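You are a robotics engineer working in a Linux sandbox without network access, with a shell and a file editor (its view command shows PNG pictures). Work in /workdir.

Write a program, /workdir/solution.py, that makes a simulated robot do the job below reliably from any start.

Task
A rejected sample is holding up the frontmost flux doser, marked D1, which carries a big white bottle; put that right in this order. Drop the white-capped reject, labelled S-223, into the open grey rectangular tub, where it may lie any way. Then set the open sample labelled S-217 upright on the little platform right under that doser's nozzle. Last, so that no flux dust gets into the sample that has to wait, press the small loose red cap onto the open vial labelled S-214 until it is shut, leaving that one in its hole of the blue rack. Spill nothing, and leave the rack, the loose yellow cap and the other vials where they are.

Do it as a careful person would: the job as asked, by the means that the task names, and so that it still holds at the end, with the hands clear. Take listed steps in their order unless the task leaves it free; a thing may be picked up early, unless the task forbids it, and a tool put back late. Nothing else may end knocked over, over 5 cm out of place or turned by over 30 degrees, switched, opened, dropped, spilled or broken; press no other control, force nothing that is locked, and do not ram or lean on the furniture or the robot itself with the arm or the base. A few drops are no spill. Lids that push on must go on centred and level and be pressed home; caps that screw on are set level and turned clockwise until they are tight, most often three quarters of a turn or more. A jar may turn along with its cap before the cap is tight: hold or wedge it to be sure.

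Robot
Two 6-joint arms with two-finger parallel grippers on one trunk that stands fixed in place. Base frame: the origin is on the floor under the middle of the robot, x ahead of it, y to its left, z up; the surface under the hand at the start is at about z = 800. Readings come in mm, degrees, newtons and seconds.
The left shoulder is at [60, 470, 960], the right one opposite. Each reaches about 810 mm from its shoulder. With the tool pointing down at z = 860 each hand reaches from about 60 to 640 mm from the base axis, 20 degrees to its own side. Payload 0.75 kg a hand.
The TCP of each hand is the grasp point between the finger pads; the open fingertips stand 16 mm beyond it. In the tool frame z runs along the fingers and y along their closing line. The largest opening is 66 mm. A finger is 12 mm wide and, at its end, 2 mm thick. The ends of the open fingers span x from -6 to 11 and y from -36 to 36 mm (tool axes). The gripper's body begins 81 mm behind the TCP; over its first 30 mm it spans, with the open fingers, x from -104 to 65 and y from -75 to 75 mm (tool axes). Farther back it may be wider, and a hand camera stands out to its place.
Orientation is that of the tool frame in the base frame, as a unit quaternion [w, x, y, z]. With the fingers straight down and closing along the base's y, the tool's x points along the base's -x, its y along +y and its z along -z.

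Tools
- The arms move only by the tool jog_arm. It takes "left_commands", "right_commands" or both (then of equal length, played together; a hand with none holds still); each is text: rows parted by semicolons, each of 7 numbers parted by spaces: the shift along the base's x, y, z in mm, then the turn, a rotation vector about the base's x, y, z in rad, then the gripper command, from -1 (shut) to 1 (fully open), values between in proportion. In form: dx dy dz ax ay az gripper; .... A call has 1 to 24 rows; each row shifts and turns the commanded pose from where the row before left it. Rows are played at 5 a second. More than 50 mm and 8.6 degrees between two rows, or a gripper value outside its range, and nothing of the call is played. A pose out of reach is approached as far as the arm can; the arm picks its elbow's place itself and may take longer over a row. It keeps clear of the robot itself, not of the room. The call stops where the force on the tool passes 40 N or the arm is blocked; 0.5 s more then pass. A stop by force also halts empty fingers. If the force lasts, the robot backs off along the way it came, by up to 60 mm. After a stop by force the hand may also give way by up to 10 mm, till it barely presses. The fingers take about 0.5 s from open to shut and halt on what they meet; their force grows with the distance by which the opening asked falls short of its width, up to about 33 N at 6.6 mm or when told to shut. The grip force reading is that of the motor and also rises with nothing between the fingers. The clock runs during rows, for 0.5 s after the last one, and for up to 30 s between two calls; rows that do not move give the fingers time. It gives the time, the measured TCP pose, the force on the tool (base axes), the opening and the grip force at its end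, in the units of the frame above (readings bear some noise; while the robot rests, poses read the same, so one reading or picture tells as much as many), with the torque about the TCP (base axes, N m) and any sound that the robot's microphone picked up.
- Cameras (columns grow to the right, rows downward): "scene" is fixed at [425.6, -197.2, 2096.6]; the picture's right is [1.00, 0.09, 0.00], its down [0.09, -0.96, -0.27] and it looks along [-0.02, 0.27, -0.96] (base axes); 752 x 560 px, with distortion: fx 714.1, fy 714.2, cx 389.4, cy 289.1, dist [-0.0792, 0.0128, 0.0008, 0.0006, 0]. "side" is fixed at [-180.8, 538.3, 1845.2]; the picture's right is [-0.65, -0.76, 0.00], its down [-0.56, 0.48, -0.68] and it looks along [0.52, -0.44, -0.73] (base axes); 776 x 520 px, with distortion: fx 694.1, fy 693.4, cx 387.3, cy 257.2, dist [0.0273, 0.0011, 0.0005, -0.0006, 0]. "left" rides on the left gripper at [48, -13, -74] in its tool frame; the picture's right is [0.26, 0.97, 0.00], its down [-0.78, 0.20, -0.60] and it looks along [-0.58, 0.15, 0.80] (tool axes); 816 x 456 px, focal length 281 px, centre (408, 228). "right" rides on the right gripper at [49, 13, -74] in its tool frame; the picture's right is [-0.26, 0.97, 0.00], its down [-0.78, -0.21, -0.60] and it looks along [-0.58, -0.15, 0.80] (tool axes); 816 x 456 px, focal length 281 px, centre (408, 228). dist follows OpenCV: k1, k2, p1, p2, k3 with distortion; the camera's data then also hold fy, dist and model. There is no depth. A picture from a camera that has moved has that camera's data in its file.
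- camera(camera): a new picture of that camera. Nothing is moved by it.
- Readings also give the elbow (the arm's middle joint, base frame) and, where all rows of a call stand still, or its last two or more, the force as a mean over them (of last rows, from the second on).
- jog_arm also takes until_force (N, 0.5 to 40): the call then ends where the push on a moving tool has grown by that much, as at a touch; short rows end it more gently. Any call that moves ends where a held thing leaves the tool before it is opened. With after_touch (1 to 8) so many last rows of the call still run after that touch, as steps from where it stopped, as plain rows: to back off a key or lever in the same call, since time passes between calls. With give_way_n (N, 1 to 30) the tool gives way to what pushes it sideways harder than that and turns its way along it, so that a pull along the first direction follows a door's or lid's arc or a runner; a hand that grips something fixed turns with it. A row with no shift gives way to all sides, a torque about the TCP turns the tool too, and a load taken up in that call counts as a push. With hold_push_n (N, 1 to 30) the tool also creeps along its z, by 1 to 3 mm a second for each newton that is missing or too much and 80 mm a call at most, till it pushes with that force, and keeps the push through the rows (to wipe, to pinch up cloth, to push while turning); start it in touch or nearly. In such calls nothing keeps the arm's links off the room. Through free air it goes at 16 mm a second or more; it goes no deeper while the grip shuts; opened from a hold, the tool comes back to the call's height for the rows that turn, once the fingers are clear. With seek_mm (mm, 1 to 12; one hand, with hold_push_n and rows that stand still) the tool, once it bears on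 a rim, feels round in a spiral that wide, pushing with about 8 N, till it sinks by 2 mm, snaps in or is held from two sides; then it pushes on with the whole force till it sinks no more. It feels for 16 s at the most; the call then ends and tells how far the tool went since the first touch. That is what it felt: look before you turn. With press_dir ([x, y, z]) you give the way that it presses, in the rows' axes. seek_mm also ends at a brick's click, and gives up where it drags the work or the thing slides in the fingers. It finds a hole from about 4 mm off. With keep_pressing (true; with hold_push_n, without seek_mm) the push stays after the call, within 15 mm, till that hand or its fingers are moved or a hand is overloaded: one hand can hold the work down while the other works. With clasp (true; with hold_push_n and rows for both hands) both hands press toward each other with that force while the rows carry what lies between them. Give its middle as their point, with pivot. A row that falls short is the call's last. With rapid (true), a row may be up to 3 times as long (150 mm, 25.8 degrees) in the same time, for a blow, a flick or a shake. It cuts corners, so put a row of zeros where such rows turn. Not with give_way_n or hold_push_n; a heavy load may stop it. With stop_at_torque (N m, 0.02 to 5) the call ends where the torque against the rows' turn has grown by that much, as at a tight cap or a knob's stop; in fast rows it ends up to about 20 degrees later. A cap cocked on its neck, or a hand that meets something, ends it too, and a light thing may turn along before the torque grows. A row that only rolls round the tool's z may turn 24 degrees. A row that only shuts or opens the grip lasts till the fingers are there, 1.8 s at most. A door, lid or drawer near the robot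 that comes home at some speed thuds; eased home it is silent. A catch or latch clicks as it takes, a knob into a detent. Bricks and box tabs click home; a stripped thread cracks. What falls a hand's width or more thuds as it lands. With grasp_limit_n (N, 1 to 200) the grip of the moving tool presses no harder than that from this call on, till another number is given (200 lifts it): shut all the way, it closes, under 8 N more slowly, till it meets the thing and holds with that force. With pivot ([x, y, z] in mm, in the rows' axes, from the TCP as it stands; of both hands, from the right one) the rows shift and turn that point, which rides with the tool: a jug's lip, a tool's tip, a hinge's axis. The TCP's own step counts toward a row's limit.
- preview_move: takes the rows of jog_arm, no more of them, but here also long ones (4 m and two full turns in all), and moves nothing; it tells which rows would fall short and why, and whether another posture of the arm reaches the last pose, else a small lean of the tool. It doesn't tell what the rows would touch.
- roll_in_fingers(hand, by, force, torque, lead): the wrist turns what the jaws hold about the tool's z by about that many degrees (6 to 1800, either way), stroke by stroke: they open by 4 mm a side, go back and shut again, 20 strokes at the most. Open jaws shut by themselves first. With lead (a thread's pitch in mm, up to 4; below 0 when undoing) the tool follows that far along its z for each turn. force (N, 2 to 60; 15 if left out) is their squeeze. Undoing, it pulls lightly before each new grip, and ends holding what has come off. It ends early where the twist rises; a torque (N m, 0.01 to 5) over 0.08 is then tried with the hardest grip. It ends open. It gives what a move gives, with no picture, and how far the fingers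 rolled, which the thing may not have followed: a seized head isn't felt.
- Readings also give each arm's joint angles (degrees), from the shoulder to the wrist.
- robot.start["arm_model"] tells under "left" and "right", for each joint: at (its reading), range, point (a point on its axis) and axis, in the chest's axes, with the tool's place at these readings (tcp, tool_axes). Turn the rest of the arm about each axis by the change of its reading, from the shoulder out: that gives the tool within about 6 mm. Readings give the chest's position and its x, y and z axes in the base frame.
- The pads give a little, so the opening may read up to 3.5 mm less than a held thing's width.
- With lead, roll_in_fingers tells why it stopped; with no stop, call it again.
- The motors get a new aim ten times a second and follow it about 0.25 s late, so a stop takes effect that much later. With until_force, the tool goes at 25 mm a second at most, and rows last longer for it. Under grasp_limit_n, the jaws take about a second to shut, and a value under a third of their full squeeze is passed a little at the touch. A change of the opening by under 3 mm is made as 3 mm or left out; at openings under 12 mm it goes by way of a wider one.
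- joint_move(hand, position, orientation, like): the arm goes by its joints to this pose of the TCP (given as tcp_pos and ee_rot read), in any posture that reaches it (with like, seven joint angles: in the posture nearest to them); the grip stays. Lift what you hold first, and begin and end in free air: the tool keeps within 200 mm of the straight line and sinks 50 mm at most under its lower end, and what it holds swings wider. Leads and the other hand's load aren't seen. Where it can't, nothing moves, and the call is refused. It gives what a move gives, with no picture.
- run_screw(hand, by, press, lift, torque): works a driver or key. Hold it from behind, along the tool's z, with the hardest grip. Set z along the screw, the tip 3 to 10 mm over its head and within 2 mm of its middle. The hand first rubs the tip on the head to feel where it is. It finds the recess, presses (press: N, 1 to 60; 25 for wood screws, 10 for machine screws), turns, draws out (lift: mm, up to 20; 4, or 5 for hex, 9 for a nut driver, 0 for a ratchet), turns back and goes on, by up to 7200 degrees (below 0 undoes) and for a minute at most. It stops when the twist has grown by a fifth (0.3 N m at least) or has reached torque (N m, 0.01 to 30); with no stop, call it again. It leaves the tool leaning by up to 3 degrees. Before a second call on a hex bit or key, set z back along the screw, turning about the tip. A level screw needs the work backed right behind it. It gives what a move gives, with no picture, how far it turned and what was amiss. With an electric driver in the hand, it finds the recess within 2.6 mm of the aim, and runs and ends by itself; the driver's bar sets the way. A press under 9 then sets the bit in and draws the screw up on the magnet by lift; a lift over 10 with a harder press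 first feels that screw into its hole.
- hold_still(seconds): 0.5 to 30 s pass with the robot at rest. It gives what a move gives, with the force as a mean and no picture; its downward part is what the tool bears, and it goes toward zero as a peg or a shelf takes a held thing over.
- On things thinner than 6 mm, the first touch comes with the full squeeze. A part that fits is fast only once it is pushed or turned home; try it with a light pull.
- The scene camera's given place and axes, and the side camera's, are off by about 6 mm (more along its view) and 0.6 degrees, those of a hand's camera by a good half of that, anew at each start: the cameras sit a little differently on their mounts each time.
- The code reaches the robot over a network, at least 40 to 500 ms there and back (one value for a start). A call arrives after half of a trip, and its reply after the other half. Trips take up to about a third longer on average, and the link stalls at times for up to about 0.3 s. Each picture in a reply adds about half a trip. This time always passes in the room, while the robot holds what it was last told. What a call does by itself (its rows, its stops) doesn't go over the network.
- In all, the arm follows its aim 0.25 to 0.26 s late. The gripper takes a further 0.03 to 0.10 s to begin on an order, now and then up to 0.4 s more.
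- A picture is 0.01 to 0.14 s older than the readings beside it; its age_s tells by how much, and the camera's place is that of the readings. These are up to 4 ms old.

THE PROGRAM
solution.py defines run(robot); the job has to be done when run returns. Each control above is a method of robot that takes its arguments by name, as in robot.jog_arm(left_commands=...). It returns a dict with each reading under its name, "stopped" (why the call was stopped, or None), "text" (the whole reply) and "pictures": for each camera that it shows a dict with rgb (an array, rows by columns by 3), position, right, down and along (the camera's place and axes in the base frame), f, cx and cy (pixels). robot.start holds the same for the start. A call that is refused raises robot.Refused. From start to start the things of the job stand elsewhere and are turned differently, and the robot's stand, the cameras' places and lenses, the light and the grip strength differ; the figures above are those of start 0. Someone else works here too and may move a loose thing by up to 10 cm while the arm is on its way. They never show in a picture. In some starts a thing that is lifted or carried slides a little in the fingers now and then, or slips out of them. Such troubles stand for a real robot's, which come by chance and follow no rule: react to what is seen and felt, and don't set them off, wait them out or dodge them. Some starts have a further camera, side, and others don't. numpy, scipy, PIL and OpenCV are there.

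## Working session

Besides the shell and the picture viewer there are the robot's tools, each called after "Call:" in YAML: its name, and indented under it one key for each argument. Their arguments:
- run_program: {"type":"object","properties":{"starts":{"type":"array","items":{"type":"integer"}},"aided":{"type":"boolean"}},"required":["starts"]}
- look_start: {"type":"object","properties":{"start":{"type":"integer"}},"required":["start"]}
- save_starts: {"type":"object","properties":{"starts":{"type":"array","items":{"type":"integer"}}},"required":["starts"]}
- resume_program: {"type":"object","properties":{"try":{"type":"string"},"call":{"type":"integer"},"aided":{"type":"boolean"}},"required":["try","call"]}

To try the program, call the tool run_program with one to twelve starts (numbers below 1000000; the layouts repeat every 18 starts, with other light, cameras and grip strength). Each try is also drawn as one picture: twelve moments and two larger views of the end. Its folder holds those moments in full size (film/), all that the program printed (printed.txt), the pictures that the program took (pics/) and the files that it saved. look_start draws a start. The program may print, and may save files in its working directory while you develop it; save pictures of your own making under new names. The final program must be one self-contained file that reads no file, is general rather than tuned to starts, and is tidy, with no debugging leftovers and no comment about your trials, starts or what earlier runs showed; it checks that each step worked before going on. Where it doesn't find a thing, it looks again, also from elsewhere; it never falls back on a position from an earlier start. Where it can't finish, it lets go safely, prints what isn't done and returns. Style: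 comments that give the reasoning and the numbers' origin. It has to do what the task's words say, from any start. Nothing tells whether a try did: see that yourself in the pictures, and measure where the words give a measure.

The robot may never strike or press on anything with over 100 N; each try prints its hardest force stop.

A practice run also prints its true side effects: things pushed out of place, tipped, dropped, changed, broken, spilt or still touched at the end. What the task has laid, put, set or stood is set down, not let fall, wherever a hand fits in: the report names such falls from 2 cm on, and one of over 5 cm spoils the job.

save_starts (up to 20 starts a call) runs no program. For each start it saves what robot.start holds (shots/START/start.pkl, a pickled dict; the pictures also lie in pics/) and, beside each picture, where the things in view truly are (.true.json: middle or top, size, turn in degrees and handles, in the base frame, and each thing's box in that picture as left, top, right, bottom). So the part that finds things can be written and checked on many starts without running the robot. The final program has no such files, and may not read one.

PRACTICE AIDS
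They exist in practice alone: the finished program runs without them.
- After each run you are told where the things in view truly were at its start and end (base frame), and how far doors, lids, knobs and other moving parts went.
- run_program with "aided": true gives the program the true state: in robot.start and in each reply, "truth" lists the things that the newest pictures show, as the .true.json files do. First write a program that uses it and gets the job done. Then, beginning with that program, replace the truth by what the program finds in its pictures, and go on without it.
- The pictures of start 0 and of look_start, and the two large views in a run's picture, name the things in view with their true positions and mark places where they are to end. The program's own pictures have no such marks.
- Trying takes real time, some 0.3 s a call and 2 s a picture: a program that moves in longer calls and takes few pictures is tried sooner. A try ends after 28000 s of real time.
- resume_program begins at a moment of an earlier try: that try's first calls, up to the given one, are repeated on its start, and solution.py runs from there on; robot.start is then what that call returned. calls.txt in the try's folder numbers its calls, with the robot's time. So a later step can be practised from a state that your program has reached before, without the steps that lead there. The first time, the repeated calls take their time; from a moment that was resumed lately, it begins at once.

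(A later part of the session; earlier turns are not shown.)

```bash
cd /workdir; cat src/c_find.py
```

```text
# ---------------------------------------------------------------------------
# Finding the things
# ---------------------------------------------------------------------------
# The machine's own frame has its origin on the floor under D1's nozzle, x away from the
# operator, y to the left. Its fixed parts were measured by triangulation from many views.
# Marks on the control panel: (colour, x, y, z, diameter).
PANEL_MARKS = [("yellow", -96.5, -389.8, 851.0, 59.0), ("red", -96.2, -389.8, 878.0, 38.0),
               ("red", -97.7, -108.9, 856.0, 36.0), ("green", -177.2, -297.3, 856.6, 21.0),
               ("blue", -177.3, -345.6, 856.8, 21.0)]
# Boxes round the fixed parts: (x0, x1, y0, y1, bottom, top).
FIXED_BOXES = {
    "panel": (-222, -56, -428, -70, 800, 853),
    "reset box": (-222, -150, -72, -15, 800, 853),
    "knobs": (-205, -72, -412, -22, 800, 884),
    "mixer foot": (-262, -160, 45, 175, 800, 811),
    "mixer column": (-262, -182, 66, 160, 800, 1100),
    "mixer plate": (-267, -178, 55, 170, 1090, 1108),
    "mixer head": (-272, -192, 69, 150, 1108, 1260),
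    "mixer clamp": (-285, -192, 125, 235, 1108, 1290),
    "dust hood": (-275, -178, 80, 470, 1290, 1700),
    "jars": (-176, -116, -825, -680, 800, 866),
    "doser column": (30, 190, 40, 130, 800, 1500),
    "platform": (-29, 25, -28, 75, 975, 1012),
    "barrel": (-22, 22, -22, 22, 1132, 1235),  # it is round: three boxes make up its section
    "barrel front": (-29, 29, -12, 12, 1132, 1235),
    "barrel side": (-12, 12, -29, 29, 1132, 1235),
    "doser block": (-38, 38, -38, 60, 1232, 1300),
    "bottle": (-75, 75, -75, 75, 1300, 1650),
    "second doser": (75, 160, -40, 75, 975, 1650),
    "hood": (-70, 1200, -1500, 600, 1480, 1900),
}
# The hand has to pass these by a few millimetres; the pitch of its grasp sees to that.
DOSER_PARTS = ("platform", "barrel", "barrel front", "barrel side", "doser block", "bottle")


class Machine:
    """Where the machine stands in the robot's frame."""

    def __init__(self, origin, yaw):
        self.origin, self.yaw = at_height(origin, 0), yaw
        self.turn = about(2, np.radians(yaw))

    def to_world(self, points):
        return np.asarray(points, float) @ self.turn.T + self.origin

    def to_own(self, points):
        return (np.asarray(points, float) - self.origin) @ self.turn

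    def free_bench(self, places, margin):
        """Which places lie on the bench in front of or beside the panel and the mixer."""
        x, y, _ = self.to_own(places).T
        free = (x > -520) & (x < -40) & (y > -850) & (y < 150)
        for x0, x1, y0, y1, bottom, _ in FIXED_BOXES.values():
            if bottom == BENCH_Z:
                free &= (x < x0 - margin) | (x > x1 + margin) | (y < y0 - margin) | (y > y1 + margin)
        return free

    def bench_places(self, step, height, margin):
        """A grid of places at this height over the free bench."""
        places = self.to_world(grid(np.arange(-520, -40, step), np.arange(-850, 150, step), [BENCH_Z + height]))
        return places[self.free_bench(places, margin)]

    def adopt(self, picture):
        """Correct a camera's place by the panel, if it shows, so that all cameras agree."""
        seen = find_machine(picture)
        if seen:
            picture.pos = self.to_world(seen.to_own(picture.pos))
            picture.axes = self.turn @ seen.turn.T @ picture.axes
        return picture


def find_machine(picture):
    """Lay the pattern of the panel's coloured marks over the picture's coloured patches."""
    seen = [[p for p, d in picture.blobs(colour, 0.28, z) if 0.7 * size < d < 1.35 * size]
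            for colour, _, _, z, size in PANEL_MARKS]
    model = np.array([complex(x, y) for _, x, y, _, _ in PANEL_MARKS])
    marks = [(k, complex(p[0], p[1])) for k, patches in enumerate(seen) for p in patches]
    best = []
    for i, a in marks:
        for j, b in marks:
            wanted = model[j] - model[i]
            if i >= j or abs(wanted) < 80 or abs(abs(b - a) - abs(wanted)) > 8:
                continue
            turn = np.exp(1j * np.angle((b - a) / wanted))
            agree = {k: p for k, p in marks if abs(a + (model[k] - model[i]) * turn - p) < 8}
            if len(agree) > len(best) and turn.real > 0:
                best = list(agree.items())
    if len(best) < 4:
        return None
    own, found = model[[k for k, _ in best]], np.array([p for _, p in best])
    yaw = np.angle(np.vdot(own - own.mean(), found - found.mean()))
    origin = found.mean() - own.mean() * np.exp(1j * yaw)
    return Machine((origin.real, origin.imag), float(np.degrees(yaw)))


def far_rim_outline(n=32):
    """From afar an open vial's rim shows as a thin bright ring."""
    return Outline(full=0.3).arc(VIAL_R - 0.2, 0, n, RIDGE)


def rim_outline(eye):
    """From near by it is a white band, 1.35 mm wide and 2.3 mm high. The origin is the middle of its top."""
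    return Outline(full=0.25).band(14.85, 16.2, -2.3, 0, 36, eye)


def far_tub_outline(yaw):
    """From afar the tub's rim is a thin line that is lighter than the tub's inside."""
    outline = Outline(full=0.2)
    for side in range(4):
        out, along = heading(yaw + 90 * side), heading(yaw + 90 * side + 90)
        far, half = (TUB_L / 2, TUB_W / 2)[::1 if side % 2 == 0 else -1]
        outline.line(out * (far - 1.2) - along * (half - 6), out * (far - 1.2) + along * (half - 6), out, 9, RIDGE)
    return outline


def tub_outline(eye, yaw):
    """From near by: the rim's inner edge, where the shade begins, and the silhouette. The wall is 3 mm thick."""
    outline = Outline(full=0.2)
    for side in range(4):
        out, along = heading(yaw + 90 * side), heading(yaw + 90 * side + 90)
        far, half = (TUB_L / 2, TUB_W / 2)[::1 if side % 2 == 0 else -1]
        end = along * (half - 7)
        outline.line(out * (far - 3) - end, out * (far - 3) + end, -out, 9)
        edge = out * far - UP * TUB_H * (eye @ out > far)
        outline.line(edge - end, edge + end, out, 7, EITHER)
    return outline


def find_tub(picture, places):
    """(score, middle of the opening, yaw) of the tub among these places at its rim's height."""
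    # Its inside is in deep shade: try the rim only where something dark shows in the opening.
    shade = picture.sample("grey", picture.project(places[:, None] + grid(span(20, 20), span(20, 20), [0])))
    places = places[np.sort(shade, axis=1)[:, 1] < np.median(picture.layers["grey"]) - 0.35]
    if len(places) == 0:
        return 0.0, None, 0.0
    width = max(1.6, 3.5 / picture.mm_per_pixel(places.mean(0)))
    tried = [peak + (yaw,) for yaw in range(0, 180, 5)
             for peak in peaks(places, far_tub_outline(yaw).scores(picture, places, width), 30, 2)]
    best = (0.0, None, 0.0)
    for _, place, coarse in sorted(tried, key=lambda t: -t[0])[:8]:
        near = place + grid(span(3, 1), span(3, 1), [0])
        for yaw in coarse + span(3, 1.5):
            score, place = peaks(near, far_tub_outline(yaw).scores(picture, near, width), 1, 1)[0]
            if score > best[0]:
                best = (score, place, float(yaw))
    return best


def find_rims(picture, places, count):
    """(score, middle) of the likeliest rims of open vials among these places."""
    width = max(1.8, 2.5 / picture.mm_per_pixel(places.mean(0)))
    found = []
    for _, place in peaks(places, far_rim_outline(16).scores(picture, places, width), 15, 3 * count):
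        near = place + grid(span(2, 0.5), span(2, 0.5), [0])
        found.append(peaks(near, far_rim_outline().scores(picture, near, width), 1, 1)[0])
    return sorted(found, key=lambda f: -f[0])[:count]


def find_rack(picture):
    """(middle of its top, yaw of its long side) of the blue patch that has the rack's size, or None."""
    mask = (picture.layers["blue"] > 0.22).astype(np.uint8)
    for contour in cv2.findContours(mask, cv2.RETR_EXTERNAL, cv2.CHAIN_APPROX_SIMPLE)[0]:
        if cv2.contourArea(contour) > 500:
            top = picture.on_plane(contour, BENCH_Z + RACK_H)
            middle, (a, b), yaw = cv2.minAreaRect(top[:, :2].astype(np.float32))
            if abs(max(a, b) - RACK_L) < 15 and abs(min(a, b) - RACK_W) < 15:
                return at_height(middle, BENCH_Z + RACK_H), yaw + (90 if b > a else 0)
    return None


def rack_holes(middle, yaw):
    return middle + grid([-1.5, -0.5, 0.5, 1.5], [-0.5, 0.5], [0]) * RACK_PITCH @ about(2, np.radians(yaw)).T


def rims_outline(eye, middles):
    """Several rims at once, from the first one's middle."""
    outline = Outline(full=0.25)
    for middle in middles - middles[0]:
        ring = rim_outline(eye - middle)
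        outline.add(ring.points + middle, ring.along, ring.out, STEP)
    return outline


def cap_outline(eye, colour="red"):
    """A cap's silhouette, from the middle of its top."""
    return Outline(colour, full=0.3).drum(CAP_R, -CAP_H, 0, 48, eye)


def find_loose_cap(picture, machine, colour):
    """The middle of the top of the small round cap of this colour on the bench, or None."""
    best = (0.7, None)
    for middle, size in picture.blobs(colour, 0.28, BENCH_Z + CAP_H):
        # Blur makes a bright patch on the dark bench look some 6 mm wider.
        if abs(size - 2 * CAP_R - 6) < 8 and machine.free_bench(middle[None], 10)[0]:
            near = middle + grid(span(4, 0.5), span(4, 0.5), [0])
            scores = cap_outline(picture.pos - middle, colour).scores(picture, near, 2.5)
            if scores.max() > best[0]:
                best = (scores.max(), near[scores > scores.max() - 0.02].mean(0))
    return best[1]


def white_cap_outline(eye, top=0.0):
    """The reject's cap seen from the side, from the middle of its top (or from that far under it)."""
    near = bearing(eye)
    outline = Outline(full=0.25).flanks(CAP_R, top - CAP_H + 1.5, top - 1, 4, eye)
    return outline.arc(CAP_R, top, 14, STEP, near, 65, UP).arc(CAP_R, top - CAP_H, 14, STEP, near, 55, -UP)


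def doser_outline(eye, with_reject=False):
    """The doser's round parts about its axis, as a hand camera sees them from beside the cup.

    The cup is 47 mm wide and has a 36 mm bore; two chamfers meet in a ridge on top.
    """
    near = bearing(eye)
    outline = white_cap_outline(eye, SEAT_Z + VIAL_H + CAP_LID) if with_reject else Outline(full=0.25)
    outline.flanks(23.7, SEAT_Z - 3, CUP_TOP - 5, 10, eye)
    for side in (-1, 1):
        outline.arc(20.9, CUP_TOP, 5, STEP, near + side * 125, 10)
    if eye[2] - CUP_TOP > 0.17 * np.hypot(eye[0], eye[1]):  # only from there on the shady bore shows
        outline.arc(20.8, CUP_TOP, 12, STEP, near, 45, heading(near + 180))
        outline.arc(18, CUP_TOP - 2.2, 22, STEP, near + 180, 85, -UP)
    outline.flanks(5.6, NOZZLE_TIP + 2, NOZZLE_TIP + 21, 8, eye, EITHER).arc(5.6, NOZZLE_TIP, 5, STEP, near, 50, -UP)
    return outline.flanks(29.5, 1140, 1175, 6, eye, EITHER).arc(29.5, 1133.7, 12, STEP, near, 65, -UP)


def finger_outline(gap):
    """The edges of both fingertips that the hand's own camera sees, in tool axes."""
    outline = Outline(full=0.2)
    for side in (-1, 1):
        for a, b, out, n in (((8.4, 3.8, 15), (14, 15, -12), (1, 0, 0), 12), ((6.9, 0, 16), (-0.1, 0, 16), (0, 0, 1), 6),
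                             ((-1.6, 0, 14), (-15.9, 4, -25), (-1, 0, 0), 14)):
            outline.line(*((x, side * (gap / 2 + y), z) for x, y, z in (a, b)), out, n, EITHER)
    return outline
```

```bash
cd /workdir; cat src/d_arm.py
```

```text
# ---------------------------------------------------------------------------
# The arms
# ---------------------------------------------------------------------------
# A pose is (x, y, z, azimuth, pitch) in mm and degrees: the TCP, the compass direction in
# which the fingers lean, and how far they point down. They always close on the level.
def pose_of(point, azimuth, pitch):
    return np.r_[point, azimuth, pitch].astype(float)


def shifted(pose, by):
    return pose + np.r_[by, 0, 0]


def tool_axes(pose):
    return about(2, np.radians(pose[..., 3])) @ about(1, np.radians(pose[..., 4] + 90))


def aimed(point, azimuth, pitch, held):
    """The pose that puts a place on the tool (held, in tool axes) at this point."""
    pose = pose_of(point, azimuth, pitch)
    return shifted(pose, -tool_axes(pose) @ held)


def between(a, b, mm, degrees):
    """Poses from just after a up to b, in steps no longer than these."""
    n = int(max(np.linalg.norm((b - a)[:3]) / mm, np.hypot(*(b - a)[3:]) / degrees)) + 1
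    return a + (b - a) * np.arange(1, n + 1)[:, None] / n


def eased(a, b, mm):
    """Like between, with the last step split in three that get shorter."""
    poses = np.r_[[a], between(a, b, mm, mm / 4)]
    return np.r_[poses[1:-1], b + (poses[-2] - b) * np.array([[0.4], [0.12], [0]])]


class Linkage:
    """One arm's geometry, taken from the robot's own arm model.

    Joints, in radians: base, shoulder, elbow, forearm roll, wrist pitch, wrist roll.
    """

    def __init__(self, start, hand):
        model = start["arm_model"][hand]
        points = np.array(model["point"], float)
        self.shoulder = np.array(start["chest position"]) + points[1]
        self.upper = np.linalg.norm(points[3] - points[1])
        self.fore = np.linalg.norm(points[5] - points[3])
        self.hand = np.linalg.norm(np.array(model["tcp"]) - points[5])

    def forward(self, q):
        """(elbow, wrist, TCP, tool axes) for joints q."""
        base = about(2, q[..., 0])
        elbow = self.shoulder + (base @ about(1, q[..., 1]))[..., 2] * self.upper
        forearm = base @ about(1, q[..., 1] + q[..., 2] - np.pi / 2)
        wrist = elbow + forearm[..., 0] * self.fore
        axes = forearm @ about(0, q[..., 3]) @ about(1, q[..., 4]) @ about(0, q[..., 5]) @ about(1, np.pi / 2)
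        return elbow, wrist, wrist + axes[..., 2] * self.hand, axes

    def inverse(self, tcp, axes):
        """Joints with the elbow up and the wrist bent forward; the elbow is straight beyond reach."""
        w = tcp - axes[..., 2] * self.hand - self.shoulder
        d = np.linalg.norm(w, axis=-1)
        a, b = self.upper, self.fore
        base = np.arctan2(w[..., 1], w[..., 0])
        shoulder = np.arccos(w[..., 2] / d) - np.arccos(np.clip((a * a + d * d - b * b) / (2 * a * d), -1, 1))
        elbow = np.pi - np.arccos(np.clip((a * a + b * b - d * d) / (2 * a * b), -1, 1))
        forearm = about(2, base) @ about(1, shoulder + elbow - np.pi / 2)
        m = np.swapaxes(forearm, -1, -2) @ axes @ about(1, -np.pi / 2)
        return np.stack([base, shoulder, elbow, np.arctan2(m[..., 1, 0], -m[..., 2, 0]),
                         np.arccos(np.clip(m[..., 0, 0], -1, 1)), np.arctan2(m[..., 0, 1], m[..., 0, 2])], -1)

    def levers(self, q):
        """The TCP's shift per radian of each joint, as columns."""
        return (self.forward(q + np.eye(6) * 1e-5)[2] - self.forward(q)[2]).T * 1e5

    def torques(self, q, point, force):
        """The joints' torques (N m) that make the place `point` of the tool push with this force."""
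        _, _, tcp, axes = self.forward(np.r_[[q], q + np.eye(6) * 1e-5])
        places = tcp + axes @ point
        return (places[1:] - places[0]) @ force * 100

    @staticmethod
    def slack(q):
        """Degrees left to the nearest joint limit, to a straight elbow or to a straight wrist."""
        low, high = (-150, -80, 14, -170, 14, -170), (150, 78, 138, 170, 121, 170)
        q = np.degrees(q)
        return np.minimum(q - low, high - q).min(-1)

    @staticmethod
    def over_trunk(wrist):
        """Millimetres to spare between the wrist and the trunk's plate (x under 88, z under 882),
        from which the robot keeps the wrist's middle 55 mm away."""
        return np.hypot(np.maximum(wrist[..., 0] - 88, 0), np.maximum(wrist[..., 2] - 882, 0)) - 55


def hand_hull(gap):
    """Points on the hand's outside in tool axes: (body, fingers). The sizes are those of the
    robot's description, and for the parts behind it as measured in the fixed cameras."""
    rail = grid([-26, 30], span(75, 18.75), [-108, -76])
    wrist = grid([-25, 25], [-32, 0, 32], [-215, -190, -165, -140, -115])
    bracket = np.array([(x, y, z) for y in (-23, 0, 23)
                        for x, z in ((-88, -92), (-106, -112), (-106, -132), (-75, -150), (-55, -112))])
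    camera = grid([40, 65], [-26, 0, 26], [-95, -72])
    fingers = np.array([(x * side, (gap / 2 + y) * hand, z) for side in (-1, 1) for hand in (-1, 1)
                        for x, y, z in ((6, 2, 16), (11, 7, -6), (19, 15, -32), (28, 24, -58), (28, 0, -58))])
    return np.r_[rail, wrist, bracket, camera], fingers


class Room:
    """The obstacles, as upright boxes."""

    def __init__(self, machine):
        self.boxes = {}
        for name, (x0, x1, y0, y1, bottom, top) in FIXED_BOXES.items():
            middle = machine.to_world([(x0 + x1) / 2, (y0 + y1) / 2, 0])
            self.put(name, middle, machine.yaw, x1 - x0, y1 - y0, top, bottom)

    def put(self, name, middle, yaw, length, width, top, bottom=BENCH_Z):
        self.boxes[name] = (at_height(middle, (top + bottom) / 2), about(2, np.radians(yaw)),
                            np.array([length, width, top - bottom]) / 2)

    def distance(self, points, ignore=()):
        nearest = np.full(points.shape[:-1], np.inf)
        flat = points.reshape(-1, 3)
        low, high = flat.min(0), flat.max(0)
        for name, (middle, turn, half) in self.boxes.items():
            extent = np.abs(turn) @ half + 120  # farther boxes do not matter
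            if name in ignore or (middle + extent < low).any() or (middle - extent > high).any():
                continue
            over = np.abs((points - middle) @ turn) - half
            outside = np.sqrt((np.maximum(over, 0) ** 2).sum(-1))
            nearest = np.minimum(nearest, outside + np.minimum(over.max(-1), 0))
        return np.minimum(nearest, 120)


    """Something is not as expected: back off, look round anew and try the step again."""


class Stuck(Exception):
    """A step cannot be done."""


class Arm:
    # The joints' friction leaves each joint behind its command. Rows: moving down (-) and up (+)
    # in angle; in degrees, as measured in slow steps. The shoulder's share when it lifts the arm
    # grows with the reach, and is added in lag().
    LAG = np.radians([[-0.05, 0.0, -0.6, -0.15, -0.25, 0.0], [0.15, -0.1, -0.1, 0.15, 0.1, 0.15]])
    LIFT_LAG = np.radians(0.0048)  # per mm of reach
    STIFFNESS = np.array([170, 170, 330, 100, 110, 100])  # N m per rad, from pushes on the bench
    OPEN = 66.0

    def __init__(self, robot, hand):
        self.robot, self.hand = robot, hand
        self.link = Linkage(robot.start, hand)
        # What the hand's camera has shown of the readings' error: a shift of the wrist, and a turn about it.
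        self.turn, self.shift = np.eye(3), np.zeros(3)
        self.learnt = np.zeros((2, 6))
        self.rising = np.ones(6, int)
        self.opening = self.OPEN
        self.load = np.zeros((0, 3))  # points on a held thing, in tool axes
        self.way_out = []  # poses that lead back into free air
        self.mounts = []  # the camera's errors of place, as pictures of the fingers have shown them
        self.snapped = False
        self.read(robot.start)
        self.command, self.unsure = self.q.copy(), False
        self.pose = pose_of(self.tcp, bearing(self.axes[:, 1]) - 90, 90)
        self.gauge_camera(robot.start["pictures"][hand])

    def read(self, reply):
        w, x, y, z = reply[self.hand + "_ee_rot"]
        self.read_tcp = np.array(reply[self.hand + "_tcp_pos"], float)
        self.read_axes = Rotation.from_quat([x, y, z, w]).as_matrix()
        self.q = self.link.inverse(self.read_tcp, self.read_axes)
        self.gap = reply[self.hand + "_finger_gap"]
        self.force = np.array(reply[self.hand + "_wrist_force"], float)
        self.snapped |= "heard:" in reply["text"] and "snap" in reply["text"]
        self.reply = reply  # DBG

    @property
    def tcp(self):
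        return self.read_tcp + self.shift + (self.axes - self.read_axes)[:, 2] * self.link.hand

    @property
    def axes(self):
        return self.turn @ self.read_axes

    @property
    def here(self):
        """The pose that the hand is at."""
        azimuth = self.pose[3] + (bearing(self.axes[:, 1]) - 90 - self.pose[3] + 180) % 360 - 180
        fingers = self.axes[:, 2]
        return pose_of(self.tcp, azimuth, np.degrees(np.arctan2(-fingers[2], fingers @ heading(azimuth))))

    def joints(self, poses):
        axes = tool_axes(poses)
        read_axes = self.turn.T @ axes
        return self.link.inverse(poses[..., :3] - self.shift - (axes - read_axes)[..., 2] * self.link.hand, read_axes)

    def in_room(self, place):
        return self.tcp + self.axes @ place

    def in_hand(self, point):
        return self.axes.T @ (point - self.tcp)

    # --- seeing ---

    def gauge_camera(self, data):
        """The camera sits some millimetres off its given place: the open fingers show how."""
        if self.gap > 45 and len(self.mounts) < 7:
            picture = Picture(data)
            picture.pos, picture.axes = self.read_axes.T @ (picture.pos - self.read_tcp), self.read_axes.T @ picture.axes
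            share, offset = locate(picture, lambda eye: finger_outline(self.gap), np.zeros(3), 10)
            note("    fingers", self.hand, share, offset)  # DBG
            if share > 0.8:
                self.mounts.append(offset)

    def look(self, bench_yaw):
        """A picture from this hand, with the camera's true place and axes."""
        data = self.robot.camera(camera=self.hand)["pictures"][self.hand]
        self.gauge_camera(data)
        picture = Picture(data)
        turn = picture.true_turn(bench_yaw)
        if turn is not None:
            before, self.turn = self.tcp, turn
            self.shift = self.shift + before - self.tcp  # the turn alone tells nothing of the TCP's place
        mount = np.median(self.mounts, 0) if self.mounts else 0
        picture.pos = self.in_room(self.read_axes.T @ (picture.pos - self.read_tcp) - mount)
        picture.axes = self.turn @ picture.axes
        note("    turn", None if turn is None else np.degrees(Rotation.from_matrix(turn).as_rotvec()))  # DBG
        keep(picture, self, bench_yaw)  # DBG
        return picture

    def fix(self, picture, by):
        """The picture showed a thing of known place so far off: the hand is the other way."""
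        self.shift, picture.pos = self.shift - by, picture.pos - by
        note("    fix", by, "shift", self.shift)  # DBG

    # --- planning ---

    def clearance(self, room, poses, ignore=(), fingers=True, gap=None):
        """For each pose, the least distance of arm, hand and load from the obstacles;
        negative where the arm cannot take the pose."""
        q = self.joints(poses)
        elbow, wrist = (p + self.shift for p in self.link.forward(q)[:2])
        # Balls along the links: (share of the link, radius).
        upper, fore = np.array([(0.5, 30), (0.75, 30), (1, 52)]), np.array(
            [(0.15, 48), (0.3, 42), (0.45, 22), (0.6, 22), (0.72, 34), (0.86, 38), (1, 38)])
        balls = np.concatenate([a[..., None, :] + (b - a)[..., None, :] * parts[:, :1] for a, b, parts in
                                ((self.link.shoulder + 0 * elbow, elbow, upper), (elbow, wrist, fore))], -2)
        body, tips = hand_hull(max(self.gap, self.opening) if gap is None else gap)
        hull = np.r_[body, tips, self.load] if fingers else body
        hull = poses[..., None, :3] + hull @ np.swapaxes(tool_axes(poses), -1, -2)
        radii = np.r_[upper[:, 1], fore[:, 1], np.zeros(hull.shape[-2])]
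        points = np.concatenate([balls, hull], -2)
        free = room.distance(points, ignore)
        if "bench" not in ignore:
            free = np.minimum(free, points[..., 2] - BENCH_Z)
        slack = np.minimum(self.link.slack(q), self.link.over_trunk(wrist - self.shift))
        return np.where(slack < 0, slack - 50, (free - radii).min(-1))

    def best(self, room, plans, ignore=(), cost=0.0, enough=25.0, **hull):
        """(clearance, plan) of the best of these plans, each a list of poses."""
        plans = np.array(plans)
        free = self.clearance(room, plans, ignore, **hull).min(1)
        slack = self.link.slack(self.joints(plans)).min(1)
        k = (np.minimum(free, enough) + 0.4 * np.minimum(slack, 20) - cost).argmax()
        return float(free[k]), plans[k]

    def route(self, room, goal, margin=40.0):
        """Corners of a short way to the goal that keeps the margin where it can."""
        start = self.here
        ends = np.minimum(self.clearance(room, np.array([start, goal])), margin)

        def cost(a, b):
            poses = between(a, b, 15, 5)
            # Near either end no more room can be asked for than there is at that end.
            wanted = np.minimum(margin, np.minimum(*(room_there - 2 + 0.25 * np.linalg.norm(poses[:, :3] - end[:3], axis=1)
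                                                     for room_there, end in zip(ends, (start, goal)))))
            free = self.clearance(room, poses)
            jumps = np.abs(np.diff(self.joints(np.r_[[a], poses]), axis=0)).max() > 0.6
            if jumps or (free < np.minimum(wanted, 12)).any() or (free < -50).any():
                return np.inf
            return len(poses) + (np.maximum(wanted - free, 0) ** 2).sum() / 25

        direct = cost(start, goal)
        if direct < len(between(start, goal, 15, 5)) + 2:
            return [goal]
        # Otherwise search a graph of free poses scattered round both ends, and above them.
        random = np.random.default_rng(0)
        nodes = start + (goal - start) * random.choice([0, 0, 0.25, 0.5, 0.75, 1, 1], (900, 1))
        size = random.uniform(0.1, 1, (900, 1))
        nodes += size * random.uniform([-220, -220, -30, -50, -25], [120, 220, 380, 50, 25], (900, 5))
        if len(self.load):  # a load keeps its lean
            nodes[:, 4] = np.clip(nodes[:, 4], *sorted((start[4], goal[4])))
        raised = [shifted(end, UP * h) for end in (start, goal) for h in (50, 100, 170)]
        nodes = np.r_[raised, nodes]
        nodes = np.r_[[start, goal], nodes[self.clearance(room, nodes) > 0.7 * margin][:130]]
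        # Edges start at their bare length and are only checked once a shortest way uses them.
        steps = np.abs(nodes[:, None] - nodes)
        costs = np.maximum(np.linalg.norm(steps[..., :3], axis=2) / 15, np.hypot(steps[..., 3], steps[..., 4]) / 5)
        costs += np.maximum(np.abs(self.joints(nodes)[:, None] - self.joints(nodes)).max(2) - 3.3, 0) * 1e3 + 1
        checked = {}
        best = (direct, [goal])
        for _ in range(1500):
            before = dijkstra(costs, indices=0, return_predecessors=True)[1]
            way = [1]
            while way[0] > 0:
                way.insert(0, before[way[0]])
            if way[0] < 0:
                break
            edges = list(zip(way, way[1:]))
            if sum(costs[e] for e in edges) * 1.25 >= best[0]:
                break
            for i, j in edges:
                if (i, j) not in checked:
                    checked[i, j] = costs[i, j] = cost(nodes[i], nodes[j]) + 1
            total = sum(costs[e] for e in edges)
            if total < best[0]:
                best = (total, list(nodes[way[1:]]))
        if not np.isfinite(best[0]):
            raise Stuck("the %s arm finds no free way" % self.hand)
        return best[1]

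    # --- moving ---

    def lag(self, q, rising):
        lag = (self.LAG + self.learnt)[rising, np.arange(6)]
        if not rising[1]:
            lag[1] -= self.LIFT_LAG * apart(self.link.forward(q)[2], self.link.shoulder)
        return lag

    def rows(self, commands):
        """These joint commands as rows of jog_arm, each with the command that it ends at."""
        rows, last = [], self.command
        for q in commands:
            (p0, p1), (r0, r1) = self.link.forward(np.array([last, q]))[2:]
            shift, turn = p1 - p0, Rotation.from_matrix(r1 @ r0.T).as_rotvec()
            n = int(max(np.linalg.norm(shift) / 48, np.linalg.norm(turn) / 0.145)) + 1  # the limits of a row
            text = " ".join("%.5f" % v for v in (*shift / n, *turn / n, 2 * self.opening / self.OPEN - 1))
            rows += [(text, last + (q - last) * (k + 1) / n) for k in range(n)]
            last = q
        return rows

    def send(self, commands):
        """Play these joint commands. Returns why the robot stopped early, or None."""
        rows = self.rows(commands)
        for k in range(0, len(rows), 24):
            call = rows[k:k + 24]
            reply = self.robot.jog_arm(**{self.hand + "_commands": ";".join(text for text, _ in call)})
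            self.read(reply)
            self.command = call[-1][1]
            trace(self, reply)  # DBG
            if reply["stopped"] or "out of reach" in reply["text"]:
                note("stopped", reply["stopped"], [l for l in reply["text"].splitlines() if "reach" in l or "stop" in l])  # DBG
                # The robot has changed its command; the next free move shows by how much.
                self.command, self.unsure = self.q + self.resting(self.q), True
                return reply["stopped"] or "out of reach"
        return None

    def resting(self, q):
        """The lag in the middle of the friction's band, where the joints do not creep."""
        return (self.lag(q, np.zeros(6, int)) + self.lag(q, np.ones(6, int))) / 2

    def drive(self, path, learn=True):
        """Go through these joint angles with each joint's command led by its lag."""
        commands, last, rising = [], self.q, self.rising
        command, since = self.command, self.q  # since: where each joint last turned back
        for q in path:
            moves = np.abs(q - last) > 0.0004
            now = np.where(moves, q > last, rising).astype(int)
            since = np.where(now != rising, last, since)
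            if moves[1] and abs((last + self.lag(last, now) - command)[1]) > 0.012:
                # Take up the shoulder's wide band before the other joints set off.
                band = np.eye(6)[1] * (last + self.lag(last, now) - command)
                commands += [command + band * share for share in (0.65, 0.9)]
            rising, last = now, np.where(moves, q, last)
            command = np.where(moves, q + self.lag(q, rising), command)
            commands.append(command)
        self.rising = rising
        stopped = self.send(commands + [command, command])  # the arm follows late, and swings in
        if learn and not stopped:
            short = np.where(np.abs(last - since) > 0.0004, last - self.q, 0)
            if self.unsure:
                self.command, self.unsure = self.command - (last - self.q), False
            else:
                self.learnt[rising, np.arange(6)] += 0.6 * short
                self.learnt = np.clip(self.learnt, -0.02, 0.02)
        return stopped

    def follow(self, poses, touch=False):
        """Go through these poses. Unless a touch is intended, a stop means that something is amiss."""
        self.pose = np.array(poses[-1], float)
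        stopped = self.drive(self.joints(np.asarray(poses)), learn=not touch)
        note("    follow", self.hand, self.pose, "err", self.tcp - self.pose[:3], "F", self.force, "gap", self.gap)  # DBG
        if stopped and not touch:
            raise Again(stopped)

    def slide(self, goal, step=12.0, touch=False):
        """A straight move that slows down at its end."""
        self.follow(eased(self.here, goal, step), touch)

    def settle(self, tolerance=1.0, rise=0.0, tries=8):
        """Close in on the present pose, on the level to the tolerance and in height to twice that.

        In small steps the joints stick and then jump by half a degree, but after a run-up of a
        degree or so they land within about 0.5 mm of where they did before. So the three large
        joints repeat the same run-up with a corrected aim, while the wrist stays as it is.
        """
        inward = heading(bearing(self.link.shoulder - self.tcp))
        run_up = inward * 9 + np.cross(UP, inward) * 7 + UP * rise
        for left in range(tries, -1, -1):
            miss = self.pose[:3] - self.tcp
            near = max(np.hypot(miss[0], miss[1]), abs(miss[2]) / 2) < tolerance
            if near or not left:
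                return near
            way = miss + run_up * np.array([[0.5], [1], [1], [0.7], [0.45], [0.25], [0.12], [0.04], [0]])
            steps = np.linalg.solve(self.link.levers(self.q)[:, :3], way.T).T
            stopped = self.drive(self.q + np.pad(steps, ((0, 0), (0, 3))))
            if stopped:
                raise Again(stopped)
            note("      trim", 3, "err", self.tcp - self.pose[:3])  # DBG

    def travel(self, room, goal, step=30.0):
        poses, last = [], self.here
        for corner in self.route(room, goal):
            poses += list(eased(last, corner, step))  # slowing down keeps the corner sharp
            last = corner
        self.follow(poses)

    def relax(self):
        """Take off what the command presses beyond a touch; the joints' friction keeps the hand there."""
        self.send([self.q + self.resting(self.q)] * 2)

    def press(self, place, most):
        """Push this place of the tool straight down, harder step by step, till something snaps or the
        force reads `most`.

        The joints give like springs, the wrist most, so a command that just lies lower would also
        skid sideways. Each joint is led by the torque that the push asks of it instead.
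        """
        base, spot, sideways = self.q + self.resting(self.q), self.in_room(place), np.zeros(3)
        for newtons in range(10, 57, 4):
            lead = self.link.torques(self.q, place, sideways - UP * newtons) / self.STIFFNESS
            stopped = self.send([base + lead] * 2)
            sideways -= 0.8 * at_height(self.in_room(place) - spot, 0)  # newtons per mm of drift
            note("    press", newtons, "F", self.force, "drift", self.in_room(place) - spot, self.snapped, truly(self, "vial cap", spot))  # DBG
            if self.snapped or stopped or self.force[2] > most:
                break
        self.relax()

    def grip(self, opening, wait=3):
        self.opening = opening
        if opening:
            self.load = np.zeros((0, 3))
        self.send([self.command] * wait)

    def holds(self, width):
        """Whether the shut fingers stand apart by this width; their pads give by up to 3.5 mm."""
        return self.opening == 0 and width - 5 < self.gap < width + 2
```

```bash
cd /workdir; cat src/e_job.py
```

```text
# ---------------------------------------------------------------------------
# The job
# ---------------------------------------------------------------------------
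SIDE_PITCH = 25.0  # the steepest at which the hand still passes under the doser's barrel
CAP_PITCH = 65.0  # steep enough for the hand's camera to clear the bench and the rack's vials
FINGERTIP = np.array([4.5, 0.0, 16.0])  # the middle of the fingers' ends, in tool axes
PARKING = {"left": (230, 520, 1150), "right": (230, -520, 1150)}  # beside the bench, out of the cameras' way
ATTEMPTS = 6


def vial_hull(foot, axis):
    """Points round a held vial, from its foot and axis in tool axes."""
    across = np.cross(axis, [0, 1, 0])
    return foot + grid([-CAP_R, CAP_R], [-CAP_R, CAP_R], [0, 32, 65]) @ np.array([across, (0, 1, 0), axis])


class Job:
    def __init__(self, robot):
        self.robot = robot
        self.left, self.right = Arm(robot, "left"), Arm(robot, "right")
        self.machine = find_machine(Picture(robot.start["pictures"]["scene"]))
        self.room = Room(self.machine)
        self.tub = self.tub_yaw = self.sample = self.cap = self.waiting = None
        self.foot = self.axis = self.cap_top = None  # of the things held, in tool axes

    # --- looking round ---

    def look(self, arm):
        return arm.look(self.machine.yaw)

    def park(self, arm):
        while arm.way_out:
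            arm.slide(arm.way_out.pop(), 8)
        parked = pose_of(PARKING[arm.hand], 0, 90)
        if np.abs(arm.here - parked).max() > 15:
            arm.travel(self.room, parked)

    def views(self):
        """Pictures of the bench: from the fixed cameras first, then from the hands held over it."""
        for camera in ("scene", "side"):
            if camera in self.robot.start["pictures"]:
                picture = Picture(self.robot.camera(camera=camera)["pictures"][camera])
                keep(picture)  # DBG
                yield picture

    def survey(self, *needed):
        """Find the loose things anew, with both arms out of the way."""
        self.park(self.left)
        self.park(self.right)
        spotters = {"tub": self.spot_tub, "S-214": self.spot_waiting, "S-217": self.spot_sample, "red cap": self.spot_cap}
        for picture in self.views():
            self.machine.adopt(picture)
            spotters = {name: spot for name, spot in spotters.items() if not spot(picture)}
            note("survey: missing", list(spotters), "tub", self.tub, self.tub_yaw, "sample", self.sample, "cap", self.cap, "waiting", self.waiting)  # DBG
            missing = [name for name in needed if name in spotters]
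            if not missing:
                return
        raise Stuck("cannot find " + " and ".join(missing))

    def place_tub(self, middle, yaw):
        self.tub, self.tub_yaw = at_height(middle, BENCH_Z + TUB_H), yaw
        self.room.put("tub", middle, yaw, TUB_L, TUB_W, BENCH_Z + TUB_H)

    def spot_tub(self, picture):
        score, middle, yaw = find_tub(picture, self.machine.bench_places(3, TUB_H, 25))
        if score > 0.65:
            self.place_tub(middle, yaw)
        return score > 0.65

    def spot_sample(self, picture):
        """S-217 is the one open vial that stands on the bench itself."""
        places = self.machine.bench_places(2, VIAL_H, 10)
        score, rim = find_rims(picture, places[self.room.distance(places - UP * 30, ["sample"]) > 8], 1)[0]
        if score > 0.65:
            self.sample = rim
            self.room.put("sample", rim, 0, 2 * VIAL_R, 2 * VIAL_R, BENCH_Z + VIAL_H)
        return score > 0.65

    def spot_cap(self, picture):
        self.cap = find_loose_cap(picture, self.machine, "red")
        return self.cap is not None

    def spot_waiting(self, picture):
        """The samples stand in the rack's front row, and S-214 is the open one; behind are the blanks."""
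        rack = find_rack(picture)
        if rack is None:
            return False
        self.room.put("rack", *rack, RACK_L, RACK_W, BENCH_Z + RACK_FLOOR + VIAL_H + CAP_LID)
        places = rack_holes(*rack)[:, None] + grid(span(6, 1.5), span(6, 1.5), [RACK_FLOOR + VIAL_H - RACK_H])
        rims = [rim for score, rim in find_rims(picture, places.reshape(-1, 3), 6) if score > 0.65]
        rims.sort(key=lambda rim: self.machine.to_own(rim)[0])
        if not rims or self.machine.to_own(rims[0])[0] > self.machine.to_own(rack[0])[0]:
            return False
        self.waiting, self.rims = rims[0], np.array(rims)
        return True

    def sight(self, arm, outline_from, place, reach, least, name, picture=None):
        """Fix the hand's position on a thing that should be at this place."""
        picture = picture or self.look(arm)
        share, found = locate(picture, outline_from, place, reach, min(reach, 18))
        note("  sight", name, share, found - place)  # DBG
        if share < least or np.linalg.norm(found - place) > reach + 3:
            raise Again("%s is not where it was" % name)
        arm.fix(picture, found - place)
        return picture

    # --- at the doser ---

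    def fix_on_doser(self, reach, least, with_reject=False):
        return self.sight(self.left, lambda eye: doser_outline(eye, with_reject), self.machine.origin, reach, least, "D1")

    def doser_azimuth(self, height):
        """The direction from which the arm has most room to reach a vial in the cup at this height."""
        seat = self.machine.origin + UP * (SEAT_Z + height)
        plans = [[pose_of(seat - heading(azimuth) * back + UP * up, azimuth, SIDE_PITCH) for back, up in ((4, 0), (4, 21), (50, 21))]
                 for azimuth in np.arange(0, 61, 2.5) + self.machine.yaw]
        free, plan = self.left.best(self.room, plans, DOSER_PARTS, enough=50, fingers=False)
        note("doser plan", free, plan[0])  # DBG
        if free < 5:
            raise Stuck("D1 is out of reach")
        return plan[0, 3]

    def gauge_vial(self, picture, outline_from, height):
        """Measure how the vial sits in the fingers, by its cap or rim at this height over its foot."""
        arm = self.left
        expected, across = arm.in_room(self.foot + self.axis * height), arm.axes[:, 1]
        share, top, turn = locate_leaning(picture, outline_from, expected, 12, across, 15)
        axis = arm.axes.T @ turn[:, 2]
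        foot = arm.in_hand(top) - axis * height
        note("  gauge", share, "top", arm.in_hand(top) - arm.in_hand(expected), "foot", foot - self.foot, "lean", float(np.degrees(np.arcsin(np.cross(self.axis, axis)[1]))), "foot z", float(arm.in_room(foot)[2]))  # DBG
        return share, foot, axis

    # --- step 1: the reject ---

    def take_reject(self):
        arm, origin = self.left, self.machine.origin
        arm.grip(arm.OPEN, 1)
        # The readings may be 40 mm off at first, so begin with a look from well clear.
        views = [[pose_of(origin + UP * 1055 - heading(azimuth) * 130, azimuth, SIDE_PITCH)] for azimuth in range(10, 70, 5)]
        arm.travel(self.room, arm.best(self.room, views, enough=60)[1][0])
        self.fix_on_doser(50, 0.55, True)
        azimuth = self.doser_azimuth(40)
        grasp = pose_of(origin + UP * (SEAT_Z + 40) - heading(azimuth) * 4, azimuth, SIDE_PITCH)
        outside = shifted(grasp, -heading(azimuth) * 50)
        arm.travel(self.room, outside)
        self.fix_on_doser(12, 0.4, True)
        arm.way_out = [outside]
        arm.slide(grasp)
        self.fix_on_doser(8, 0.25, True)
        arm.settle(1.5)
        self.foot, self.axis = arm.in_hand(origin + UP * SEAT_Z) * [1, 0, 1], arm.axes.T @ UP
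        arm.grip(0, 5)
        if not arm.holds(2 * VIAL_R):
            raise Again("the fingers missed S-223")
        # The cup is 15 mm deep, and the nozzle is 24 mm over the cap.
        arm.slide(shifted(arm.here, UP * 20), 6)
        picture = self.fix_on_doser(8, 0.2)
        self.gauge_vial(picture, white_cap_outline, VIAL_H + CAP_LID)
        note(truly(arm, "rejected sample vial", origin))  # DBG
        arm.way_out = []
        arm.slide(shifted(arm.pose, -heading(azimuth) * 50), 8)
        arm.load = vial_hull(self.foot, self.axis)

    def drop_reject(self):
        arm = self.left
        outward = bearing(self.tub - arm.link.shoulder)
        options = grid(outward + span(60, 10), [90, 80, 70, 60])

        def plan(azimuth, pitch):
            """A view with the tub beside the vial in the picture, then down to the opening."""
            return [aimed(self.tub, azimuth, pitch, [0, 85, 95]), pose_of(self.tub + UP * 75, azimuth, 45),
                    pose_of(self.tub + UP * 30, azimuth, 38)]

        awkward = (90 - options[:, 1]) * 0.2 + np.abs(options[:, 0] - outward - 30) * 0.05
        free, (view, hover, low) = arm.best(self.room, [plan(*o) for o in options], ["tub"], awkward, enough=40)
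        note("tub plan", free, view)  # DBG
        arm.travel(self.room, view)
        self.sight(arm, lambda eye: tub_outline(eye, self.tub_yaw), self.tub, 25, 0.55, "the tub")
        arm.slide(hover, 25)
        arm.way_out = [hover]
        arm.slide(low)
        picture = self.look(arm)
        note("  low", *(lambda r: (r[0], r[1] - self.tub))(locate(picture, lambda eye: tub_outline(eye, self.tub_yaw), self.tub, 10)), truly(arm, "rejected sample vial", self.tub), truly(arm, "reject tub", self.tub))  # DBG
        self.gauge_vial(picture, white_cap_outline, VIAL_H + CAP_LID)
        arm.grip(arm.OPEN, 4)
        arm.slide(arm.way_out.pop())

    def remove_reject(self):
        self.survey("tub")
        if not self.left.holds(2 * VIAL_R):
            self.take_reject()
        self.drop_reject()

    # --- step 2: S-217 ---

    def vial_plans(self, rim, pitch):
        """For each direction: the grasp 14 mm under the rim, and two poses over it."""
        return [[pose_of(rim + UP * (up - 14) - heading(azimuth) * 4 * (pitch < 45), azimuth, pitch) for up in (0, 25, 55)]
                for azimuth in np.arange(-90, 100, 5)]

    def take_sample(self, plan):
        arm = self.left
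        grasp, _, above = plan
        arm.grip(56, 1)
        arm.travel(self.room, aimed(self.sample, grasp[3], max(grasp[4], 50), [0, 0, 90]))
        self.sight(arm, rim_outline, self.sample, 22, 0.6, "S-217")
        arm.slide(above)
        self.sight(arm, rim_outline, self.sample, 10, 0.4, "S-217")
        arm.way_out = [above]
        arm.slide(grasp)
        arm.settle(1.5, 4)
        self.foot, self.axis = arm.in_hand(at_height(self.sample, BENCH_Z)) * [1, 0, 1], arm.axes.T @ UP
        self.gauge_vial(self.look(arm), rim_outline, VIAL_H)
        arm.grip(0, 5)
        if not arm.holds(2 * VIAL_R):
            raise Again("the fingers missed S-217")
        arm.slide(shifted(grasp, UP * 30))
        arm.way_out = []
        arm.load = vial_hull(self.foot, self.axis)
        del self.room.boxes["sample"]

    def move_sample_aside(self):
        """Stand S-217 on a free spot, with a grasp from above, where the side grasp has room."""
        arm = self.left
        for pitch in (90, 75, 60, 45):
            plans = self.vial_plans(self.sample, pitch)
            outward = np.abs(np.array(plans)[:, 0, 3] - bearing(self.sample - arm.link.shoulder))
            free, plan = arm.best(self.room, plans, ["sample", "bench"], 0.02 * outward, gap=56)
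            if free > 15:
                break
        spots = self.machine.to_world(grid(np.arange(-440, -279, 40), np.arange(-320, 41, 40), [BENCH_Z + VIAL_H]))
        spots = spots[self.room.distance(spots - UP * 30, ["sample"]) > 50]
        if self.cap is not None:
            spots = spots[np.linalg.norm((spots - self.cap)[:, :2], axis=1) > 90]
        for spot in spots[np.argsort(np.linalg.norm(spots - self.sample, axis=1))]:
            room_to_set, setting = arm.best(self.room, self.vial_plans(spot, pitch), ["sample", "bench"], 0.02 * outward, gap=56)
            if room_to_set > 24 and arm.best(self.room, self.vial_plans(spot, SIDE_PITCH), ["sample", "bench"], enough=45, gap=56)[0] > 40:
                break
        else:
            raise Stuck("there is no room to take S-217 from the side")
        note("aside", free, plan[0], "to", setting[0])  # DBG
        self.take_sample(plan)
        arm.travel(self.room, setting[1])
        arm.way_out = [setting[2]]
        arm.slide(shifted(setting[0], -UP * 6), 3, touch=True)
        arm.relax()
        arm.grip(56, 4)

    def seat_sample(self):
        arm, origin = self.left, self.machine.origin
        azimuth = self.doser_azimuth(48)

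        def over_seat(height, back=0.0):
            pitch = np.degrees(np.arctan2(-self.axis[2], -self.axis[0]))
            return aimed(origin + UP * (SEAT_Z + height) - heading(azimuth) * back, azimuth, pitch, self.foot)

        arm.travel(self.room, over_seat(21, 70))
        self.gauge_vial(self.fix_on_doser(25, 0.35), rim_outline, VIAL_H)
        arm.slide(over_seat(21, 45))
        self.gauge_vial(self.fix_on_doser(8, 0.3), rim_outline, VIAL_H)
        arm.way_out = [arm.pose]
        arm.slide(over_seat(21), 8)
        self.gauge_vial(self.fix_on_doser(8, 0.2), rim_outline, VIAL_H)
        arm.settle(1.2)
        note(truly(arm, "sample vial", origin))  # DBG
        arm.slide(over_seat(-4), 4, touch=True)
        self.gauge_vial(self.fix_on_doser(8, 0.15), rim_outline, VIAL_H)
        note(truly(arm, "sample vial", origin))  # DBG
        arm.relax()
        arm.grip(50, 4)
        arm.way_out = []
        arm.slide(over_seat(4, 55))
        picture = self.fix_on_doser(10, 0.3)
        note("  seated", *(lambda r: (r[0], r[1] - origin))(locate(picture, rim_outline, origin + UP * (SEAT_Z + VIAL_H), 10)))  # DBG

    def set_sample(self):
        arm = self.left
        while not arm.holds(2 * VIAL_R):
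            self.survey("tub", "S-217")
            free, plan = arm.best(self.room, self.vial_plans(self.sample, SIDE_PITCH), ["sample", "bench"], enough=35, gap=56)
            note("side plan", free, plan[0])  # DBG
            if free > 18:
                self.take_sample(plan)
            else:
                self.move_sample_aside()
        self.seat_sample()

    # --- step 3: the cap ---

    def take_cap(self):
        arm = self.right
        options = grid(np.arange(-60, 91, 5), [CAP_PITCH, 78, 90])
        plans = [[aimed(at_height(self.cap, BENCH_Z + up), azimuth, pitch, FINGERTIP) for up in (2, 22, 70)] for azimuth, pitch in options]
        awkward = np.abs(options[:, 0] - bearing(self.cap - arm.link.shoulder)) * 0.05 + (options[:, 1] - CAP_PITCH) * 2
        free, (grasp, hover, view) = arm.best(self.room, plans, ["bench"], awkward, gap=56)
        note("cap plan", free, grasp)  # DBG
        arm.grip(56, 1)
        arm.travel(self.room, view)
        self.sight(arm, cap_outline, self.cap, 22, 0.7, "the red cap")
        arm.slide(hover)
        self.sight(arm, cap_outline, self.cap, 8, 0.7, "the red cap")
        arm.way_out = [view]
        arm.slide(shifted(grasp, UP * 5), 6)
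        arm.settle(1.2)
        arm.slide(shifted(grasp, -UP * 4), 4, touch=True)
        arm.send([arm.q + 0.3 * arm.resting(arm.q) + 0.7 * arm.lag(arm.q, np.array([1, 0, 0, 1, 0, 1])) * [0, 1, 1, 0, 1, 0]] * 2)
        self.sight(arm, cap_outline, self.cap, 8, 0.7, "the red cap")
        self.cap_top, self.cap_axis = arm.in_hand(self.cap) * [1, 0, 1], arm.axes.T @ UP
        note("  cap in hand", self.cap_top, "F", arm.force)  # DBG
        arm.grip(44, 2)
        arm.grip(0, 4)
        if not arm.holds(2 * CAP_R):
            raise Again("the fingers missed the cap")
        arm.slide(hover)
        arm.way_out = []

    def rack_azimuth(self, pitch):
        """Diagonally to the rack's rows the fingers pass between the neighbouring vials."""
        options = self.machine.yaw + np.array([45, 35, 55, 25, 0, -45, 90])
        plans = [[aimed(self.waiting + UP * up, azimuth, pitch, FINGERTIP) for up in (55, -5)] for azimuth in options]
        free, plan = self.right.best(self.room, plans, ["rack"], np.arange(len(options)) * 2, gap=46)
        note("rack plan", free, plan[1])  # DBG
        if free < 5:
            raise Stuck("S-214 is out of reach")
        return plan[0, 3]

    def fix_on_rack(self):
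        """One rim could be taken for its neighbour, 42 mm on, but the pattern of them all cannot."""
        arm = self.right
        arm.travel(self.room, aimed(self.waiting + UP * 85, self.rack_azimuth(CAP_PITCH), CAP_PITCH, FINGERTIP))
        self.sight(arm, lambda eye: rims_outline(eye, self.rims), self.waiting, 50, 0.6, "the rack")

    def lay_cap_on(self):
        arm, rim = self.right, self.waiting
        pitch = np.degrees(np.arctan2(-self.cap_axis[2], -self.cap_axis[0]))
        azimuth = self.rack_azimuth(pitch)

        def over_rim(height):
            return aimed(rim + UP * (CAP_H + height), azimuth, pitch, self.cap_top)

        arm.travel(self.room, over_rim(45))
        self.sight(arm, rim_outline, rim, 18, 0.6, "S-214")
        arm.way_out = [arm.pose]
        arm.slide(over_rim(25), 6)
        picture = self.sight(arm, rim_outline, rim, 6, 0.4, "S-214")
        share, top, turn = locate_leaning(picture, cap_outline, arm.in_room(self.cap_top), 6, arm.axes[:, 1], 10)
        note("  cap gauge", share, arm.in_hand(top) - self.cap_top, np.degrees(Rotation.from_matrix(turn).as_rotvec()), truly(arm, "vial cap", rim))  # DBG
        if share > 0.6:
            self.cap_top += (arm.in_hand(top) - self.cap_top) * [0.5, 1, 0.5]
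        arm.slide(over_rim(4), 6)
        arm.settle(0.8, 4)
        note(" settled", truly(arm, "vial cap", rim), truly(arm, "sample vial", rim))  # DBG
        arm.slide(over_rim(-4), 3, touch=True)
        note(" down", truly(arm, "vial cap", rim), truly(arm, "sample vial", rim))  # DBG
        arm.relax()
        arm.grip(44, 4)
        arm.slide(over_rim(25))

    def press_cap(self):
        arm, top = self.right, self.waiting + UP * (CAP_LID + 1)
        azimuth, pitch = arm.pose[3:]
        corner = np.array([8.3, 0, 16])
        for most in (30, 36, 36):
            share, seen = locate(self.look(arm), cap_outline, top, 12)
            note("  cap lies", share, seen - top, truly(arm, "vial cap", top))  # DBG
            if share < 0.5:
                raise Again("the cap is not on S-214")
            if arm.snapped:
                return
            arm.grip(0, 3)
            arm.slide(aimed(seen + UP * 5, azimuth, pitch, corner), 6)
            arm.settle(1.2, 4)
            arm.slide(aimed(seen - UP * 3, azimuth, pitch, corner), 3, touch=True)
            arm.press(corner, most)
            arm.slide(aimed(top + UP * 25, azimuth, pitch, corner))
            arm.grip(50, 3)
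        raise Stuck("the cap does not snap on")

    def shut_waiting(self):
        if self.right.holds(2 * CAP_R):
            self.survey("S-214")
        else:
            self.survey("S-214", "red cap")
            self.fix_on_rack()
            self.take_cap()
        self.lay_cap_on()
        self.press_cap()

    # --- the whole ---

    def attempt(self, step):
        for _ in range(ATTEMPTS):
            try:
                return step()
            except Again as trouble:
                reason = str(trouble)
                note("AGAIN", reason, self.left.gap, self.right.gap)  # DBG
                for arm, width in ((self.left, 2 * VIAL_R), (self.right, 2 * CAP_R)):
                    if arm.opening == 0 and not arm.holds(width):
                        self.look(arm)  # DBG
                        arm.grip(56)
        raise Stuck(reason)


def run(robot):
    job = Job(robot)
    steps = [("drop S-223 into the tub", job.remove_reject), ("set S-217 under D1's nozzle", job.set_sample),
             ("shut S-214 with the red cap", job.shut_waiting)]
    try:
        while steps:
            job.attempt(steps[0][1])
            del steps[0]
        print("Done.")
    except Stuck as trouble:
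        print("Stopped: %s. Not done: %s." % (trouble, "; ".join(name for name, _ in steps)))
    job.park(job.left)
    job.park(job.right)
```

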